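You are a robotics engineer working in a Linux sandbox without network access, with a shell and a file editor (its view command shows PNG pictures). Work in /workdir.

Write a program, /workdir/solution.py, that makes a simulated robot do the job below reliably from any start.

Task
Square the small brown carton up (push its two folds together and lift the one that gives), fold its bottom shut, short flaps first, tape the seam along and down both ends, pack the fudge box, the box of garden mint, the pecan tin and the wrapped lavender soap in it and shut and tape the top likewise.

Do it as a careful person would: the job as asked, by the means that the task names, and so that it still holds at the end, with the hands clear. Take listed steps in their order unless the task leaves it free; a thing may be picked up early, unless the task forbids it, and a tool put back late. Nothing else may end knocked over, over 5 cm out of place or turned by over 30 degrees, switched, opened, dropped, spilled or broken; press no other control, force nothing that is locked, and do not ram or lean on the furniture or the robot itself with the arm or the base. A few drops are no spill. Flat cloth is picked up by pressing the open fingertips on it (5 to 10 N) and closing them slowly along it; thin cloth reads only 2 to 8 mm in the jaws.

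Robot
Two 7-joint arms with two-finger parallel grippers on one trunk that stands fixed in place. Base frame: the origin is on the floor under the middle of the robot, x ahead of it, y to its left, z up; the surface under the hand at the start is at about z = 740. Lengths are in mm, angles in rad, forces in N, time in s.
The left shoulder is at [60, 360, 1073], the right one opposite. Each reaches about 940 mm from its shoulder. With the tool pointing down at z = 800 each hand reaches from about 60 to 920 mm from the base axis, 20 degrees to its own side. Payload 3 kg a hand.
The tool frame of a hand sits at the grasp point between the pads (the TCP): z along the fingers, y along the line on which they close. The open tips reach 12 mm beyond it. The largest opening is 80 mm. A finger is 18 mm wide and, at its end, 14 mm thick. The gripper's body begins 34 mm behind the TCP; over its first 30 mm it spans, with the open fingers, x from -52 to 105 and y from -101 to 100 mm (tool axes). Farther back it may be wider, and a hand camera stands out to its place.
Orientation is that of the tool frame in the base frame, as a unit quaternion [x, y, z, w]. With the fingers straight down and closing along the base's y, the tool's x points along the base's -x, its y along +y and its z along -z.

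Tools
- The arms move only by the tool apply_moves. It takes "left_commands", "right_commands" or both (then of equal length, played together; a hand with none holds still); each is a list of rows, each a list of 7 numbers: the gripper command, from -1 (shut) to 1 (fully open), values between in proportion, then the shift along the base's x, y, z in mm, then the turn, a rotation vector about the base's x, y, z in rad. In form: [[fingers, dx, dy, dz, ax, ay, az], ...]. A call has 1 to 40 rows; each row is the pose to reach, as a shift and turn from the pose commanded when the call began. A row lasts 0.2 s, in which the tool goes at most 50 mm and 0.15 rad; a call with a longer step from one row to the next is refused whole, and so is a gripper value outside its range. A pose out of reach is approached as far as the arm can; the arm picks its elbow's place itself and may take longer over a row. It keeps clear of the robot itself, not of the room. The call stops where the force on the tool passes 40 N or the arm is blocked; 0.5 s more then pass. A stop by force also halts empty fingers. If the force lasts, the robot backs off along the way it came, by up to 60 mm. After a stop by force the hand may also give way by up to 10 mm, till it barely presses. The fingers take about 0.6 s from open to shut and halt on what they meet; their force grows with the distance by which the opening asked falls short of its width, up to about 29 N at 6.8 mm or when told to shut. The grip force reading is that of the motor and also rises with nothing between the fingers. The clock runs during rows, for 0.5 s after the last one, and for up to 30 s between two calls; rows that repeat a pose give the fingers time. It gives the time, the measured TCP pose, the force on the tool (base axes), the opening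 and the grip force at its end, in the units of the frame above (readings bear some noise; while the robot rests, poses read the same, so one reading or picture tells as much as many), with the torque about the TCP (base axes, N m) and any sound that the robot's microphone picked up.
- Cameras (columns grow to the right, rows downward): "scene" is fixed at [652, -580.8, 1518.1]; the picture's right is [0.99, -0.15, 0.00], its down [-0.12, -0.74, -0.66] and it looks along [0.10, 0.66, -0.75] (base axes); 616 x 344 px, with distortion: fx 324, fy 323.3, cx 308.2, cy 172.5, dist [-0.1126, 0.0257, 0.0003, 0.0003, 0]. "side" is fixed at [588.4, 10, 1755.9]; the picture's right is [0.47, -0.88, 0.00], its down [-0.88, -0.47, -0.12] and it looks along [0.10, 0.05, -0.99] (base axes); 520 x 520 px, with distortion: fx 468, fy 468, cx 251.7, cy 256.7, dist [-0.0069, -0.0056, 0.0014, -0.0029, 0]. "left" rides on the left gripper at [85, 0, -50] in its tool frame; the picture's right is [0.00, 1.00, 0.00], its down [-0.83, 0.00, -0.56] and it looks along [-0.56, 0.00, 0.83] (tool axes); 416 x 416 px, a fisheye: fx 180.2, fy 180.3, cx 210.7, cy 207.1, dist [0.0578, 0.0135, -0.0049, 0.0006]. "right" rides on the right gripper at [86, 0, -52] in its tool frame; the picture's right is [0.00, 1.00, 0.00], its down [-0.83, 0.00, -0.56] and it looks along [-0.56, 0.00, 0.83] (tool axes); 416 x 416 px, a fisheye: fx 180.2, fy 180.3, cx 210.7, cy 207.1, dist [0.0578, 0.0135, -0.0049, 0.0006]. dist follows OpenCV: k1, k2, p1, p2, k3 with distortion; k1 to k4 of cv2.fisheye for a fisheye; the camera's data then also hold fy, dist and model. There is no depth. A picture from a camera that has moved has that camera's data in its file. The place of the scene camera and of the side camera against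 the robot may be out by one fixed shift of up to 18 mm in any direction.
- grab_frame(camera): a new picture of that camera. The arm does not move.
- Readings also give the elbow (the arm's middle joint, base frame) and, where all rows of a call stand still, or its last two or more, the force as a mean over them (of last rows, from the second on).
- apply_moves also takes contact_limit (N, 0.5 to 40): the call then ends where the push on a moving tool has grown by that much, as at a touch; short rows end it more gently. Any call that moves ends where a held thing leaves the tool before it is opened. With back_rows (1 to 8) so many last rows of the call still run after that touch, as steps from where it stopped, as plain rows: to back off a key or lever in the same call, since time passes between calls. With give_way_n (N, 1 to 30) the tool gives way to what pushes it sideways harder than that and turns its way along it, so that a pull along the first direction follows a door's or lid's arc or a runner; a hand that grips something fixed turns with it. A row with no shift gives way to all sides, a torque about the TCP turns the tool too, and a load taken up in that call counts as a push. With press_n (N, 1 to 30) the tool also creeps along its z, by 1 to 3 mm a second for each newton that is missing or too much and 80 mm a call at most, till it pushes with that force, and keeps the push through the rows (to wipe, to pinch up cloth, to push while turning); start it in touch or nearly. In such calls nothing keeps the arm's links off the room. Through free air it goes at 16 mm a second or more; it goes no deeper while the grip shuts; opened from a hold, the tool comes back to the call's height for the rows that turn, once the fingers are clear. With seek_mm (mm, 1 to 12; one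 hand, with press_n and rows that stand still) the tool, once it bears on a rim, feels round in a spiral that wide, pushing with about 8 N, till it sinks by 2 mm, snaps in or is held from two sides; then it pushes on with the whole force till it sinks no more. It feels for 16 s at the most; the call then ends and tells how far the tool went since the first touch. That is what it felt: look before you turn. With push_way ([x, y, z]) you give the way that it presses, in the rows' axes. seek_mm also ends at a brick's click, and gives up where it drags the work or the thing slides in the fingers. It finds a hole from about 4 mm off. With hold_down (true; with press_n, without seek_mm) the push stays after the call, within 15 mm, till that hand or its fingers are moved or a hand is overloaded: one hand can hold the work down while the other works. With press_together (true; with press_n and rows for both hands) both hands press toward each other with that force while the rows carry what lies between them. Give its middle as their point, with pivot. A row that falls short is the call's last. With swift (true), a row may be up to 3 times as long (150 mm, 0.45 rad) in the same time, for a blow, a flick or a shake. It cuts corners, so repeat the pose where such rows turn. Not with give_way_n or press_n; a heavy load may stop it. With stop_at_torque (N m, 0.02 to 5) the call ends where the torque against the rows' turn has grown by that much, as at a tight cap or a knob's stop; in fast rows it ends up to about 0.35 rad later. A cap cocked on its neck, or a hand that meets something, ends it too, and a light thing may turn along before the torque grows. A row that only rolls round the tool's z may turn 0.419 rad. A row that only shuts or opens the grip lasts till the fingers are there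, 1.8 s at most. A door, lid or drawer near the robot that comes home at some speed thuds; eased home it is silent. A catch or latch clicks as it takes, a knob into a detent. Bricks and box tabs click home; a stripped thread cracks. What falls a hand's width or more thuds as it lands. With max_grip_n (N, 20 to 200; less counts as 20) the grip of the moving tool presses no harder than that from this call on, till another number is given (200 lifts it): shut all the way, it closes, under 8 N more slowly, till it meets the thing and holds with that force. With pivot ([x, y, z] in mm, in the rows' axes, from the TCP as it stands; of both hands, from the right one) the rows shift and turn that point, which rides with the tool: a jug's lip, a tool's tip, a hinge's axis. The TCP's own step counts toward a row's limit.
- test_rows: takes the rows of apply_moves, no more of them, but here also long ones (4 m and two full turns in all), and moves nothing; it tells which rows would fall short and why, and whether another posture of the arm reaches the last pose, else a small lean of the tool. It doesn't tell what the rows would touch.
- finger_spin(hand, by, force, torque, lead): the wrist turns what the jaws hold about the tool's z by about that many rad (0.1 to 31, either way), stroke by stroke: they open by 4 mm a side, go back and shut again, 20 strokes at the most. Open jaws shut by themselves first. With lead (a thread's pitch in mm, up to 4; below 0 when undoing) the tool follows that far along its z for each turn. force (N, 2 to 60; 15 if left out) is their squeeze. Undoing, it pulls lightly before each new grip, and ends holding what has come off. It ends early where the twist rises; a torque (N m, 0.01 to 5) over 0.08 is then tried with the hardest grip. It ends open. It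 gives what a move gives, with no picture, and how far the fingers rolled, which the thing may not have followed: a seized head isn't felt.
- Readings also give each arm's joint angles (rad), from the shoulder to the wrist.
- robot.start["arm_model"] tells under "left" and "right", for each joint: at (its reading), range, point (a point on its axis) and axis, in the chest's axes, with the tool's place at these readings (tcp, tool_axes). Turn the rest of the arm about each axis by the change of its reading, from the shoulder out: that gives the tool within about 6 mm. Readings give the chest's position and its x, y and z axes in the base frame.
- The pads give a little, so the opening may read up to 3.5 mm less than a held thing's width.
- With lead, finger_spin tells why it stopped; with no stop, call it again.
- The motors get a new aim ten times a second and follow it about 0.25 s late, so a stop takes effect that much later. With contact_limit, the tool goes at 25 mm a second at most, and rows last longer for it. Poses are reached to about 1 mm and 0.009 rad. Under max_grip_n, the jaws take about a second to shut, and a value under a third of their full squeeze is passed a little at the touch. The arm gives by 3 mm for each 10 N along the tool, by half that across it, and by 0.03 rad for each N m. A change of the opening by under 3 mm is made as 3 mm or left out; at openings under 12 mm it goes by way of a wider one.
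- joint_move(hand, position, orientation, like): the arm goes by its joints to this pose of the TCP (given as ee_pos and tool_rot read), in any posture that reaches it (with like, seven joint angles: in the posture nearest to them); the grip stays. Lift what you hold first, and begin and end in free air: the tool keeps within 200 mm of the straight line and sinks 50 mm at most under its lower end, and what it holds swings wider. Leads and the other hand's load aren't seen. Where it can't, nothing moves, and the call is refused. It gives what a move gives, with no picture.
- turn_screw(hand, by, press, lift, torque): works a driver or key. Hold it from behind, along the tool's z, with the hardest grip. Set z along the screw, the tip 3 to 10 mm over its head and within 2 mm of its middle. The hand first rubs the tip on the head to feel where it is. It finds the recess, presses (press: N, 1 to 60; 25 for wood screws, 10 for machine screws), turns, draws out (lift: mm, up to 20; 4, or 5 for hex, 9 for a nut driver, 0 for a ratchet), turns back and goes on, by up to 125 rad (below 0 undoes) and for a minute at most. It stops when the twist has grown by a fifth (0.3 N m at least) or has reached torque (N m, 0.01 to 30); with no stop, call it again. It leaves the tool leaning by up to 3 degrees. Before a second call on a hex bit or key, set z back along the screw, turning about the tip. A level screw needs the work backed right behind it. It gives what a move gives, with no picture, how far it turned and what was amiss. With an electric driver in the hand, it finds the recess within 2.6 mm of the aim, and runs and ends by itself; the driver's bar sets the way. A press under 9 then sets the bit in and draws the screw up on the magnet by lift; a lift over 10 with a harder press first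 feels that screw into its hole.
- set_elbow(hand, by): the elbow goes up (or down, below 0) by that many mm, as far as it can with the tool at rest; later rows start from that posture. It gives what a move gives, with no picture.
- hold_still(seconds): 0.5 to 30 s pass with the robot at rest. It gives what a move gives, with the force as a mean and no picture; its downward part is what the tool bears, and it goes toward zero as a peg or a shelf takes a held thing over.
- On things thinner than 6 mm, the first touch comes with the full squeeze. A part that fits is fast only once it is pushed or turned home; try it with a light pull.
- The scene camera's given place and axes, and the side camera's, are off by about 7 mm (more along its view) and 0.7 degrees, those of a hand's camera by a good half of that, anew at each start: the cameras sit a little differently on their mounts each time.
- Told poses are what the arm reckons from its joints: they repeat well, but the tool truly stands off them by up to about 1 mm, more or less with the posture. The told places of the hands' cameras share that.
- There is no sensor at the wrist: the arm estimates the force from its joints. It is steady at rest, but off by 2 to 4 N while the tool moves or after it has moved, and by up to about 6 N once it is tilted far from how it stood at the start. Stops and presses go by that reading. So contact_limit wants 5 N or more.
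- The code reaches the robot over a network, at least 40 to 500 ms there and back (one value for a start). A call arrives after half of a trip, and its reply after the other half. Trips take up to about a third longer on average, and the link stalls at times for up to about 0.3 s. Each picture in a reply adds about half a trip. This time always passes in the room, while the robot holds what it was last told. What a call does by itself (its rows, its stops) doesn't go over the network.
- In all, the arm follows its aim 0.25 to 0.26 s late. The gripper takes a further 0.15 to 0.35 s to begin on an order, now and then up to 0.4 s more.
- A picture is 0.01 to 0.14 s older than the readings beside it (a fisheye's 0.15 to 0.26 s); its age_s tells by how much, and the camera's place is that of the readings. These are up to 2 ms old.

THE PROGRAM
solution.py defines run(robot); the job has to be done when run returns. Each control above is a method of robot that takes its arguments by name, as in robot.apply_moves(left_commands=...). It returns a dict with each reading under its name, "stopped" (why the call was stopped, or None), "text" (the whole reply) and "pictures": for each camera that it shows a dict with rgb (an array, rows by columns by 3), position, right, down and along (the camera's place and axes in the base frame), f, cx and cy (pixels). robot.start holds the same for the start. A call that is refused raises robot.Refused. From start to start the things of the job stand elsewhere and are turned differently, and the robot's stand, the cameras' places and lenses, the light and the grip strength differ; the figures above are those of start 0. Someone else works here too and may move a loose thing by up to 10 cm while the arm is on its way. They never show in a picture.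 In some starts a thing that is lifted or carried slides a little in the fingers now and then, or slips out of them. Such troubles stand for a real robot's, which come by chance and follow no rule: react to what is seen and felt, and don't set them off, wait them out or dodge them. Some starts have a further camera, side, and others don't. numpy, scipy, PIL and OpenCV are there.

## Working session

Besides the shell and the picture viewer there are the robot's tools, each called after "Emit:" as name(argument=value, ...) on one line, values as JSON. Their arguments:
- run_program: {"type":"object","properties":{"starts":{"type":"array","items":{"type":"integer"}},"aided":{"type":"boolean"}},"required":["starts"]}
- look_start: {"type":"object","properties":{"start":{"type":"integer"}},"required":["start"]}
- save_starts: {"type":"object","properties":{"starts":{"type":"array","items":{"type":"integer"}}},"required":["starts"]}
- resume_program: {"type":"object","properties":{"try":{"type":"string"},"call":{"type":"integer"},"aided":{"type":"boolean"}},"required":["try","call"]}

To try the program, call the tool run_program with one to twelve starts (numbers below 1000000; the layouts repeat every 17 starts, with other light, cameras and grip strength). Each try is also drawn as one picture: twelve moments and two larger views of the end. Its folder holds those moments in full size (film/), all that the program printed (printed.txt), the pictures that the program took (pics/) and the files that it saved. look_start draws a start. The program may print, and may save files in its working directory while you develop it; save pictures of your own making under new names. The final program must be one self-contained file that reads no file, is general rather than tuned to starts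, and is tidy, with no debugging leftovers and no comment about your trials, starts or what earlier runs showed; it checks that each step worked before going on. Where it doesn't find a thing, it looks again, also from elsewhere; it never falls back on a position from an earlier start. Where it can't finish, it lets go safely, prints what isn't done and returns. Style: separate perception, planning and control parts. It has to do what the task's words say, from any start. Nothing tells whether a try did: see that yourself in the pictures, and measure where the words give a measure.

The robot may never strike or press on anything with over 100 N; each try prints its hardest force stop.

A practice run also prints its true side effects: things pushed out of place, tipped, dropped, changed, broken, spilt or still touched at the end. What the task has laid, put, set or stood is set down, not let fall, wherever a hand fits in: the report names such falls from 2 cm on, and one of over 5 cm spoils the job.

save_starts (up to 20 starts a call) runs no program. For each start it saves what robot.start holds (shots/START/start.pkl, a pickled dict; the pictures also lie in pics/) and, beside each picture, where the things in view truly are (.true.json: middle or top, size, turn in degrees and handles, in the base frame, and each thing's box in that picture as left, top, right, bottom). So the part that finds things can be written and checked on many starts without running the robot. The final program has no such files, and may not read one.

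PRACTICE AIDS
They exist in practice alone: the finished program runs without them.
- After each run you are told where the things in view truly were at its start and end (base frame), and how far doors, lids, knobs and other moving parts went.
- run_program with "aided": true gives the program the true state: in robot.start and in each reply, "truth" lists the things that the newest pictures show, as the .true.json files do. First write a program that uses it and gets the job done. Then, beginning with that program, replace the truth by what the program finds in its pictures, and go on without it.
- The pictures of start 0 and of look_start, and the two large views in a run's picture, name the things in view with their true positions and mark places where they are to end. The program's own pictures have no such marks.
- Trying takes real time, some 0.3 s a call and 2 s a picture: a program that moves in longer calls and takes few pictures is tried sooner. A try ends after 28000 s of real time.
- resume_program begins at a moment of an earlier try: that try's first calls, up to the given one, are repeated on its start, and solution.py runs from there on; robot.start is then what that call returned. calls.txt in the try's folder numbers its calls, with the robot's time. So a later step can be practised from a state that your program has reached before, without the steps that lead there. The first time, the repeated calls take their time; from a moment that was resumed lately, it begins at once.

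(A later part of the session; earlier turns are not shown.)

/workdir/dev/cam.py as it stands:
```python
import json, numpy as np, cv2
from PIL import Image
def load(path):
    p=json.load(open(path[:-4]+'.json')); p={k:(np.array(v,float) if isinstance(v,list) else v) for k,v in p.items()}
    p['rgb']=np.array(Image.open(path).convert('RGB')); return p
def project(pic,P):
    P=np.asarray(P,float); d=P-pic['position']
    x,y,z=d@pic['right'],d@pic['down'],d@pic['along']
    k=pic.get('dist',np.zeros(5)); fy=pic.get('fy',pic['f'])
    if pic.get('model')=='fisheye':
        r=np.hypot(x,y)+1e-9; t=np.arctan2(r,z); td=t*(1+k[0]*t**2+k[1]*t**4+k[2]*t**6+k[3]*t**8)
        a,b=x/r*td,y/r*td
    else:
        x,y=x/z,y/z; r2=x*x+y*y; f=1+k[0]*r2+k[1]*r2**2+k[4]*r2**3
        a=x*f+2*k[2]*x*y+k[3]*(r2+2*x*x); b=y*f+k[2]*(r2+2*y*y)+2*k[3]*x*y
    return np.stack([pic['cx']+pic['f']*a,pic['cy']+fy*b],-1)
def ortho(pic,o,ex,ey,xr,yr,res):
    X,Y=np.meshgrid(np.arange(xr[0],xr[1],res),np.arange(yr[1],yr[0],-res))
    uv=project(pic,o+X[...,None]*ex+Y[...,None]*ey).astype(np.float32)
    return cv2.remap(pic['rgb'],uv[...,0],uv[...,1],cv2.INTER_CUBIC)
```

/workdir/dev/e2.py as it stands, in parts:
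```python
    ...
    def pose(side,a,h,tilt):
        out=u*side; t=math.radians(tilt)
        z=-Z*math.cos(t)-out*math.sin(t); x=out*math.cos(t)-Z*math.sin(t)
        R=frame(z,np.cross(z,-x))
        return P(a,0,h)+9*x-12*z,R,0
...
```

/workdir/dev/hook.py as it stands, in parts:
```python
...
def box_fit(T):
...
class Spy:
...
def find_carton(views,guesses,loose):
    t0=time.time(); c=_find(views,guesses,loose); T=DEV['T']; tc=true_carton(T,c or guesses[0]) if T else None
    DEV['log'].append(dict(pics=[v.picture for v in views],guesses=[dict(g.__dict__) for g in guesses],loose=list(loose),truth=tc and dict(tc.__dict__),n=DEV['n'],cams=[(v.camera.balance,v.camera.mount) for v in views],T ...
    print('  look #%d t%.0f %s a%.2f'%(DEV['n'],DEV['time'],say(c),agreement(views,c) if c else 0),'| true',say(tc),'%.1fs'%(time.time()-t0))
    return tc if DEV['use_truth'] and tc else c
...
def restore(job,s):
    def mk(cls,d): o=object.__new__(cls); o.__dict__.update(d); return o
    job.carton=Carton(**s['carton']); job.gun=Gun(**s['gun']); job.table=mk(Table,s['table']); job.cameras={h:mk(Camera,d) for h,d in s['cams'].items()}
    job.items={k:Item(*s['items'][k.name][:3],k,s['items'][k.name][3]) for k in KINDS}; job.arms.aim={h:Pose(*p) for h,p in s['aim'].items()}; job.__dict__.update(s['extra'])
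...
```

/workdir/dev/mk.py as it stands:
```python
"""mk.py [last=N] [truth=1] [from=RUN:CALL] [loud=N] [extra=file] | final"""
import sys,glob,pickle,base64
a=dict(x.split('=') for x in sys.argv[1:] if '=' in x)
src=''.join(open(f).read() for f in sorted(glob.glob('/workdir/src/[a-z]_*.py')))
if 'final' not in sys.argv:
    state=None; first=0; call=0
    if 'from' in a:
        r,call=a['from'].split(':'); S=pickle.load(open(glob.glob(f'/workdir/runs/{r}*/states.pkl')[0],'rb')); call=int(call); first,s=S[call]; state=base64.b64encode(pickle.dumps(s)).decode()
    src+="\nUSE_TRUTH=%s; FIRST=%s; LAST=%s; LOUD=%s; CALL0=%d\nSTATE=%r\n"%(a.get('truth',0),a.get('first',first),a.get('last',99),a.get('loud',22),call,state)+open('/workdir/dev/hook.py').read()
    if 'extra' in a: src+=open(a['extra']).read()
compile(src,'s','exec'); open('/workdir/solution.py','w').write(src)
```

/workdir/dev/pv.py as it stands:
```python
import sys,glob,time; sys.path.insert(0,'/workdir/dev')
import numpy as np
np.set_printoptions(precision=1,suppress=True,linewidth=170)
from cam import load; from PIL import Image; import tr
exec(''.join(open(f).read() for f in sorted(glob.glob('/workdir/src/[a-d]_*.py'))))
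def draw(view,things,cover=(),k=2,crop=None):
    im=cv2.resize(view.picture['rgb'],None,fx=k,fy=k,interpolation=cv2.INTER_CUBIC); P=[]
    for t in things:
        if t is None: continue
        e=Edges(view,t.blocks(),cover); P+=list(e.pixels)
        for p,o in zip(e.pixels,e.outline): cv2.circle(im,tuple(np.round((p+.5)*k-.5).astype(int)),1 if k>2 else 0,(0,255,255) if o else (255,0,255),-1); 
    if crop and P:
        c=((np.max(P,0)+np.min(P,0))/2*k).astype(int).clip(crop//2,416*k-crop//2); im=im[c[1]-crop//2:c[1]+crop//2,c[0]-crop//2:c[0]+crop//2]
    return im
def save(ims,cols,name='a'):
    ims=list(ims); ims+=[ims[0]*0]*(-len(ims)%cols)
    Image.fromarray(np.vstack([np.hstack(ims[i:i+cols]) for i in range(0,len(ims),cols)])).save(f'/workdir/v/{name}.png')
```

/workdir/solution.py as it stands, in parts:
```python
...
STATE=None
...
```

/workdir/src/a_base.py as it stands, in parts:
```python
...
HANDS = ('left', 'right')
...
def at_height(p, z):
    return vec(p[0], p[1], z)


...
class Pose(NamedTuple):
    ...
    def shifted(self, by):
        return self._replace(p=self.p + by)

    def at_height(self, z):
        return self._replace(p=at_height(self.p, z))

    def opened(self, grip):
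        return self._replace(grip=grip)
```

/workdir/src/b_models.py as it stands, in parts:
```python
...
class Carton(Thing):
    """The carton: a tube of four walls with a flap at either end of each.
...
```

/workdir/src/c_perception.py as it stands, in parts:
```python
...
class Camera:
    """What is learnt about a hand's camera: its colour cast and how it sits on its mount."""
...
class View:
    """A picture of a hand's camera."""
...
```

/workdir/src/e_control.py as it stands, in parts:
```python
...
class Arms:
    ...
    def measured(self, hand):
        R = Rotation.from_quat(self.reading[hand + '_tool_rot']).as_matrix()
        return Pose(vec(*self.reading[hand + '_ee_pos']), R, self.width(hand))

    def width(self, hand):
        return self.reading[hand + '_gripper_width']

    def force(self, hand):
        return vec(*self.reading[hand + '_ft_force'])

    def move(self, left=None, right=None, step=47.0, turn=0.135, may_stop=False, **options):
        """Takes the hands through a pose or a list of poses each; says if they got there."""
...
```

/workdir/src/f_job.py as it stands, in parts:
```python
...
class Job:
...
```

Emit:
resume_program(try="069_start2", call=27, aided=true)

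```text
start 2: the program ran to its end; ended at 45 s after 15 calls; force stops 0; side effects: cp carton is still touched; cp carton right is still touched; cp carton left is still touched; picture: runs/070_start2/film.png
truly, at the start (base frame, mm): small brown carton middle [640.0, -72.0, 742.0], turned -86.0 degrees; fudge box middle [624.0, 131.0, 760.0], turned 70.0 degrees; small brown carton inside top [595.0, -75.0, 818.0], turned -86.0 degrees; box of garden mint middle [530.0, 165.0, 764.0], turned 70.0 degrees; pecan tin middle [657.0, 222.0, 763.0], turned 70.0 degrees; wrapped lavender soap middle [567.0, 254.0, 757.0], turned 70.0 degrees; wooden gift tray middle [592.0, 190.0, 745.0], turned 70.0 degrees; small brown carton back bottom flap middle [561.0, -227.0, 751.0], turned to 0.0 degrees (shut 90.0, open 0.0); small brown carton back wall middle [650.0, -221.0, 751.0], turned to 178.0 degrees (shut 90.0, open 0.0); small brown carton right bottom flap middle [567.0, -257.0, 744.0], turned to -0.0 degrees (shut 90.0, open 0.0); small brown carton right wall middle [652.0, -252.0, 744.0], turned to 2.0 degrees (shut 90.0, open 0.0); small brown carton front bottom flap middle [551.0, -78.0, 742.0], turned to 0.0 degrees (shut 90.0, open 0.0); lid middle [650.0, 560.0, 1010.0], turned 90.0 degrees; small brown carton left bottom flap middle [553.0, -47.0, 748.0], turned to 0.0 degrees (shut 90.0, open 0.0); small brown carton left wall middle [638.0, -42.0, 748.0], turned to 2.0 degrees (shut 90.0, open 0.0); small brown carton back top flap middle [738.0, -215.0, 751.0], turned to 0.0 degrees (shut 90.0, open 0.0)
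truly, at the end (base frame, mm): box of garden mint middle [530.0, 165.0, 764.0], turned 70.0 degrees; pecan tin middle [657.0, 222.0, 763.0], turned 70.0 degrees; wrapped lavender soap middle [567.0, 254.0, 757.0], turned 70.0 degrees; small brown carton left wall middle [640.0, -79.0, 821.0], turned to 65.7 degrees (shut 90.0, open 0.0); small brown carton right wall middle [655.0, -292.0, 810.0], turned to 65.7 degrees (shut 90.0, open 0.0); small brown carton left top flap middle [724.0, -73.0, 821.0], turned to 0.0 degrees (shut 90.0, open 0.0); small brown carton back wall middle [650.0, -219.0, 884.0], turned to 114.3 degrees (shut 90.0, open 0.0); small brown carton right bottom flap middle [570.0, -298.0, 809.0], turned to -0.0 degrees (shut 90.0, open 0.0); small brown carton left bottom flap middle [555.0, -85.0, 821.0], turned to 0.0 degrees (shut 90.0, open 0.0); small brown carton right top flap middle [740.0, -285.0, 809.0], turned to -0.0 degrees (shut 90.0, open 0.0); small brown carton back bottom flap middle [561.0, -226.0, 884.0], turned to 0.0 degrees (shut 90.0, open 0.0); small brown carton back top flap middle [738.0, -213.0, 884.0], turned to 0.0 degrees (shut 90.0, open 0.0); small brown carton front top flap middle [733.0, -145.0, 747.0], turned to 0.0 degrees (shut 90.0, open 0.0); small brown carton front bottom flap middle [556.0, -158.0, 747.0], turned to 0.1 degrees (shut 90.0, open 0.0); blue tape gun middle [671.0, -483.0, 769.0], turned 10.0 degrees; wooden gift tray middle [592.0, 190.0, 745.0], turned 70.0 degrees
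truly, parts that move: small brown carton back bottom flap turns from 90 (shut) to 0 (open) degrees: 0 at the start, 0 to 0 on the way, 0 at the end; small brown carton back wall turns from 90 (shut) to 0 (open) degrees: 178 at the start, 114.3 to 178 on the way, 114.3 at the end; small brown carton right bottom flap turns from 90 (shut) to 0 (open) degrees: -0 at the start, -0 to -0 on the way, -0 at the end; small brown carton right wall turns from 90 (shut) to 0 (open) degrees: 2 at the start, 2 to 65.7 on the way, 65.7 at the end; small brown carton front bottom flap turns from 90 (shut) to 0 (open) degrees: 0 at the start, 0 to 0.1 on the way, 0.1 at the end; small brown carton left bottom flap turns from 90 (shut) to 0 (open) degrees: 0 at the start, 0 to 0 on the way, 0 at the end; small brown carton left wall turns from 90 (shut) to 0 (open) degrees: 2 at the start, 2 to 65.7 on the way, 65.7 at the end; small brown carton back top flap turns from 90 (shut) to 0 (open) degrees: 0 at the start, 0 to 0 on the way, 0 at the end
50 True [ 0.6  7.2 -1.7] [0.1, 0.13, -0.06] [ 2.  -7.1  5.9] [637.4  -8.5 755.8] [0.35, 0.85, 0.22, 1.75, 0.89, 0.4, 1.3] [327.1, 245.0, 1222.0] (array([ 647. , -175. ,  805.1]), 52.599999999999994)
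52 True [ 0.1  5.6 -1.5] [0.08, 0.06, -0.16] [ 1.8 -6.2  5.1] [638.  -12.7 756.8] [0.32, 0.86, 0.25, 1.74, 0.92, 0.39, 1.26] [329.9, 249.0, 1219.8] (array([ 647.4, -176.9,  807.8]), 55.3)
53 True [ 0.   6.4 -0.9] [0.13, -0.01, -0.06] [ 0.4 -5.   6.1] [637.9 -14.6 756.2] [0.3, 0.86, 0.28, 1.74, 0.94, 0.39, 1.23] [332.1, 253.0, 1217.9] (array([ 647.4, -177.8,  808.5]), 56.5)
54 True [ 0.1  5.4 -0.8] [0.11, -0.06, -0.14] [ 0.2 -4.3  5.7] [638.2 -16.9 756.4] [0.28, 0.87, 0.29, 1.73, 0.96, 0.39, 1.2] [333.9, 254.9, 1215.9] (array([ 647.6, -178.7,  809.8]), 57.900000000000006)
55 True [-0.1  3.6 -1.2] [0.05, -0.15, -0.11] [ 0.3 -4.1  3.8] [637.5 -19.5 756.5] [0.28, 0.87, 0.3, 1.73, 0.97, 0.39, 1.19] [335.0, 256.0, 1214.9] (array([ 647.1, -180. ,  811.2]), 59.3)
56 True [ 0.1  3.  -1.5] [0.01, -0.09, -0.21] [ 0.  -3.3  3.7] [637.4 -21.5 755.9] [0.26, 0.88, 0.32, 1.72, 0.99, 0.39, 1.16] [336.9, 258.9, 1213.1] (array([ 647.1, -180.4,  811.9]), 60.8)
57 True [ 0.6  2.4 -1.7] [0.07, 0.09, -0.23] [ 1.6 -2.7  2.1] [637.7 -24.3 755.9] [0.25, 0.89, 0.34, 1.72, 1.0, 0.39, 1.14] [339.2, 260.8, 1211.1] (array([ 647.1, -181.6,  812.5]), 62.099999999999994)
58 True [ 1.   0.8 -2.3] [0.09, 0.02, -0.13] [ 0.2 -2.5  1.1] [637.9 -26.6 756.2] [0.23, 0.9, 0.36, 1.72, 1.02, 0.38, 1.12] [340.0, 263.2, 1210.1] (array([ 647.1, -183.3,  813.7]), 63.099999999999994)
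60 True [ 1.1  1.1 -1.9] [0.0, 0.18, -0.12] [ 1.4 -3.1  2.2] [637.9 -31.4 756.5] [0.21, 0.92, 0.39, 1.7, 1.05, 0.39, 1.07] [343.9, 268.0, 1205.9] (array([ 647.2, -185.3,  815.3]), 65.7)
```

```bash
cd /workdir; cat > dev/x.py <<'E'

def run(robot):
    job=Job(Spy(robot)); restore(job,pickle.loads(base64.b64decode(STATE))); a=job.arms
    a.aim={h:a.measured(h).opened(0) for h in HANDS}
    print([j['range'] for j in robot.start['arm_model']['left']['joints']] if 'joints' in robot.start.get('arm_model',{}).get('left',{}) else str(robot.start.get('arm_model'))[:600])
    def show(t):
        T={t['name']:t for t in a.reading.get('truth') or []}; b=box_fit(T)
        print(t,a.force('left'),a.force('right'),a.measured('left').p,a.measured('right').p,a.width('left'),b and (b[0],b[2],b[1][2]*57))
    show('stop'); print(robot.start['text'][:700])
    robot.grab_frame(camera='left')
    poses = [a.measured(hand).opened(14) for hand in HANDS]
    a.move(*poses, may_stop=True); show('open')
    poses = [pose.shifted(-pose.R[:, 2] * 40) for pose in poses]
    a.move(*poses, step=15, may_stop=True); show('back'); robot.grab_frame(camera='left')
    for z in (830,900,1000,1080):
        a.move(*[pose.at_height(max(pose.p[2], z)) for pose in poses], step=25, may_stop=True); show(z)
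    robot.grab_frame(camera='scene')
E
python dev/mk.py from=068_start2:12 extra=dev/x.py; python - <<'E'
import pickle,glob
s=pickle.load(open(glob.glob('/workdir/shots/*/start.pkl')[0],'rb'))
print(str(s['arm_model']['left'])[:1500])
E
```

```text
{'at': [0.0857, 0.05603, -0.00576, 2.21308, 0.00017, 0.87197, 0.07959], 'range': [[-2.86234, 2.86234], [-1.72788, 1.72788], [-2.86234, 2.86234], [0.10472, 3.03687], [-2.86234, 2.86234], [-0.57596, 3.12414], [-3.64774, 2.07694]], 'point': [[60.0, 360.0, 0.0], [60.0, 360.0, 0.0], [77.6, 358.5, 315.5], [159.7, 351.9, 310.9], [505.8, 324.2, 127.2], [505.8, 324.2, 127.2], [593.6, 317.2, 20.2]], 'axis': [[0.0, 0.0, -1.0], [0.0855, 0.9963, 0.0], [-0.0558, 0.0048, -0.9984], [0.0799, 0.9968, 0.0003], [-0.7635, 0.061, 0.6429], [0.0798, 0.9968, 0.0002], [-0.0005, -0.0002, 1.0]], 'slides': [False, False, False, False, False, False, False], 'tcp': [593.6, 317.3, -79.8], 'tool_axes': [[-1.0, 0.0002, -0.0005], [0.0002, 1.0, 0.0002], [0.0005, 0.0002, -1.0]]}
```

Emit:
resume_program(try="069_start2", call=28, aided=true)

```text
start 2: the program ran to its end; ended at 46 s after 9 calls; force stops 1, the hardest at 40 N; side effects: cp carton is still touched; cp carton right is still touched; cp carton back is still touched; cp carton left is still touched; picture: runs/071_start2/film.png
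truly, at the start (base frame, mm): small brown carton middle [640.0, -72.0, 742.0], turned -86.0 degrees; fudge box middle [624.0, 131.0, 760.0], turned 70.0 degrees; small brown carton inside top [595.0, -75.0, 818.0], turned -86.0 degrees; box of garden mint middle [530.0, 165.0, 764.0], turned 70.0 degrees; pecan tin middle [657.0, 222.0, 763.0], turned 70.0 degrees; wrapped lavender soap middle [567.0, 254.0, 757.0], turned 70.0 degrees; wooden gift tray middle [592.0, 190.0, 745.0], turned 70.0 degrees; small brown carton back bottom flap middle [561.0, -227.0, 751.0], turned to 0.0 degrees (shut 90.0, open 0.0); small brown carton back wall middle [650.0, -221.0, 751.0], turned to 178.0 degrees (shut 90.0, open 0.0); small brown carton right bottom flap middle [567.0, -257.0, 744.0], turned to -0.0 degrees (shut 90.0, open 0.0); small brown carton right wall middle [652.0, -252.0, 744.0], turned to 2.0 degrees (shut 90.0, open 0.0); small brown carton front bottom flap middle [551.0, -78.0, 742.0], turned to 0.0 degrees (shut 90.0, open 0.0); lid middle [650.0, 560.0, 1010.0], turned 90.0 degrees; small brown carton left bottom flap middle [553.0, -47.0, 748.0], turned to 0.0 degrees (shut 90.0, open 0.0); small brown carton left wall middle [638.0, -42.0, 748.0], turned to 2.0 degrees (shut 90.0, open 0.0); small brown carton back top flap middle [738.0, -215.0, 751.0], turned to 0.0 degrees (shut 90.0, open 0.0)
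truly, at the end (base frame, mm): small brown carton middle [641.0, -100.0, 1035.0], turned -87.0 degrees; fudge box middle [624.0, 131.0, 760.0], turned 70.0 degrees; small brown carton inside top [598.0, -130.0, 1106.0], turned -87.0 degrees; box of garden mint middle [530.0, 165.0, 764.0], turned 70.0 degrees; pecan tin middle [657.0, 222.0, 763.0], turned 70.0 degrees; wrapped lavender soap middle [567.0, 254.0, 757.0], turned 70.0 degrees; small brown carton left wall middle [639.0, -66.0, 1114.0], turned to 51.7 degrees (shut 90.0, open 0.0); small brown carton right wall middle [651.0, -264.0, 1035.0], turned to 51.7 degrees (shut 90.0, open 0.0); small brown carton back wall middle [649.0, -230.0, 1114.0], turned to 128.3 degrees (shut 90.0, open 0.0); small brown carton left top flap middle [724.0, -61.0, 1114.0], turned to 0.0 degrees (shut 90.0, open 0.0); small brown carton right top flap middle [735.0, -258.0, 1034.0], turned to -0.0 degrees (shut 90.0, open 0.0); small brown carton left bottom flap middle [554.0, -71.0, 1115.0], turned to 0.0 degrees (shut 90.0, open 0.0); small brown carton right bottom flap middle [566.0, -268.0, 1035.0], turned to -0.0 degrees (shut 90.0, open 0.0); small brown carton back top flap middle [738.0, -224.0, 1114.0], turned to 0.0 degrees (shut 90.0, open 0.0); small brown carton back bottom flap middle [560.0, -235.0, 1115.0], turned to 0.0 degrees (shut 90.0, open 0.0); small brown carton front top flap middle [729.0, -94.0, 1034.0], turned to 0.0 degrees (shut 90.0, open 0.0)
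truly, parts that move: small brown carton back bottom flap turns from 90 (shut) to 0 (open) degrees: 0 at the start, 0 to 0 on the way, 0 at the end; small brown carton back wall turns from 90 (shut) to 0 (open) degrees: 178 at the start, 127.8 to 178 on the way, 128.3 at the end; small brown carton right bottom flap turns from 90 (shut) to 0 (open) degrees: -0 at the start, -0 to -0 on the way, -0 at the end; small brown carton right wall turns from 90 (shut) to 0 (open) degrees: 2 at the start, 2 to 51.7 on the way, 51.7 at the end; small brown carton front bottom flap turns from 90 (shut) to 0 (open) degrees: 0 at the start, 0 to 0.1 on the way, 0.1 at the end; small brown carton left bottom flap turns from 90 (shut) to 0 (open) degrees: 0 at the start, 0 to 0 on the way, 0 at the end; small brown carton left wall turns from 90 (shut) to 0 (open) degrees: 2 at the start, 2 to 52.2 on the way, 51.7 at the end; small brown carton back top flap turns from 90 (shut) to 0 (open) degrees: 0 at the start, 0 to 0 on the way, 0 at the end
{'left': {'at': [0.12601, -0.05952, 0.12863, 2.35532, 0.00838, 0.8416, 0.24836], 'range': [[-2.86234, 2.86234], [-1.72788, 1.72788], [-2.86234, 2.86234], [0.10472, 3.03687], [-2.86234, 2.86234], [-0.57596, 3.12414], [-3.64774, 2.07694]], 'point': [[60.0, 360.0, 0.0], [60.0, 360.0, 0.0], [41.3, 362.4, 315.4], [121.0, 341.6, 320.3], [452.4, 256.9, 127.2], [452.4, 256.9, 127.2], [538.1, 235.3, 20.6]], 'axis': [[0.0, 0.0, -1.0], [0.1257, 0.9921, 0.0], [0.059, -0.0075, -0.9982], [0.2517, 0.9678, 0.0076], [-0.7254, 0.1834, 0.6635], [0.2463, 0.9692, 0.0014], [-0.004, -0.0004, 1.0]], 'slides': [False,
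stop [-0.5  0.2  0.7] [ 0.8 -2.7  1.3] [638.1  -9.9 755.8] [ 656.6 -340.3  866.3] 0.0 (array([ 647.5, -177. ,  805.6]), 51.900000000000006, array([-1.7,  0.1, 57. ]))
time_s: 36.8
left_ee_pos: [638.1, -9.9, 755.8]
left_tool_rot: [0.699, -0.657, 0.206, 0.193]
left_ft_force: [-0.5, 0.2, 0.7]
left_torque: [0.08, -0.08, -0.06]
left_gripper_width: 0.0
left_grip_force: 0.0
left_joint angles: [0.332, 0.853, 0.232, 1.74, 0.902, 0.405, 1.281]
left_elbow: [329.0, 247.1, 1220.0]
right_ee_pos: [656.6, -340.3, 866.3]
right_tool_rot: [0.685, 0.727, -0.026, 0.027]
right_ft_force: [0.8, -2.7, 1.3]
right_torque: [-0.08, 0.13, -0.06]
right_gripper_width: 0.0
right_grip_force: 18.7
right_joint angles: [0.588, 0.508, -0.553, 2.039, 0.291, 0.684, 1.375]
right_elbow: [263.0, -277.1, 1315.2]
left joints allow a turn about the tool's z of: [6.109, -0.873]
right joints allow a tu
open [0.  1.4 0. ] [ 1.  -2.6  0.6] [637.8 -10.  755.8] [ 657.1 -339.8  866.7] 13.6 (array([ 645.4, -176.7,  805.5]), 52.2, array([-1.8,  0. , 57. ]))
back [ 0.9 -1.5 -0.9] [0.9 1.  0.3] [636.4  10.9 788.7] [ 656.6 -336.3  906.6] 13.9 (array([ 644.7, -164.9,  842.1]), 34.900000000000006, array([ 5.5, -0.5, 56.7]))
830 [ 1.8  0.7 -2.8] [ 1.1 -2.2  0.6] [636.7  12.  829.1] [ 657.  -337.1  906.5] 13.9 (array([ 645. , -164.9,  862.2]), 44.19999999999999, array([-4.8, -0.4, 56.8]))
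900 [ 1.3  1.2 -1.8] [ 1.6 -2.1 -0.4] [636.2  11.9 899.4] [ 656.9 -337.   906.2] 13.9 (array([ 644.7, -164.9,  897.3]), 51.30000000000001, array([-19.3,  -0.4,  53.6]))
1000 [ 0.6  0.9 -0.9] [ 2.  -2.  -0.6] [636.2  11.6 999.8] [ 657.3 -336.7  999.6] 13.9 (array([ 644.9, -164.8,  994.1]), 51.69999999999999, array([-20.6,  -0.5,  53.1]))
1080 [ 0.7  0.  -1.2] [ 0.5 -0.1 -1. ] [ 636.7   11.2 1079.4] [ 656.9 -337.  1080.2] 13.9 (array([ 644.8, -165.2, 1074.3]), 51.69999999999999, array([-20.5,  -0.3,  53.2]))
```

```bash
cd /workdir; cat > dev/lk.py <<'E'
from pv import *
import pickle
def views_of(L):
    out=[]
    for p,(b,m) in zip(L['pics'],L['cams']):
        c=Camera(p); c.balance=b; c.mount=m; out.append(View(p,c))
    return out
def looks(run): return pickle.load(open(glob.glob(f'/workdir/runs/{run}*/looks.pkl')[0],'rb'))
def say(c): return '%s(%.0f,%.0f,%.0f) c%.0f F%s'%(c.stance[-4:],c.x,c.y,c.heading,c.corner,[round(a) for a in c.flaps]) if c else 'None'
E
cd dev; python - <<'E'
from lk import *
L=[l for l in looks('068_start4') if l['n']==118][0]
V=views_of(L); c=find_carton(V,[Carton(**g) for g in L['guesses']],L['loose']); print(say(c))
save([draw(v,[],k=3)[330:780,400:850] for v in V]+[draw(v,[c],k=3)[330:780,400:850] for v in V],2)
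E
```

```text
laps(623,-125,-19) c88 F[85, 91, 82, 70]
```

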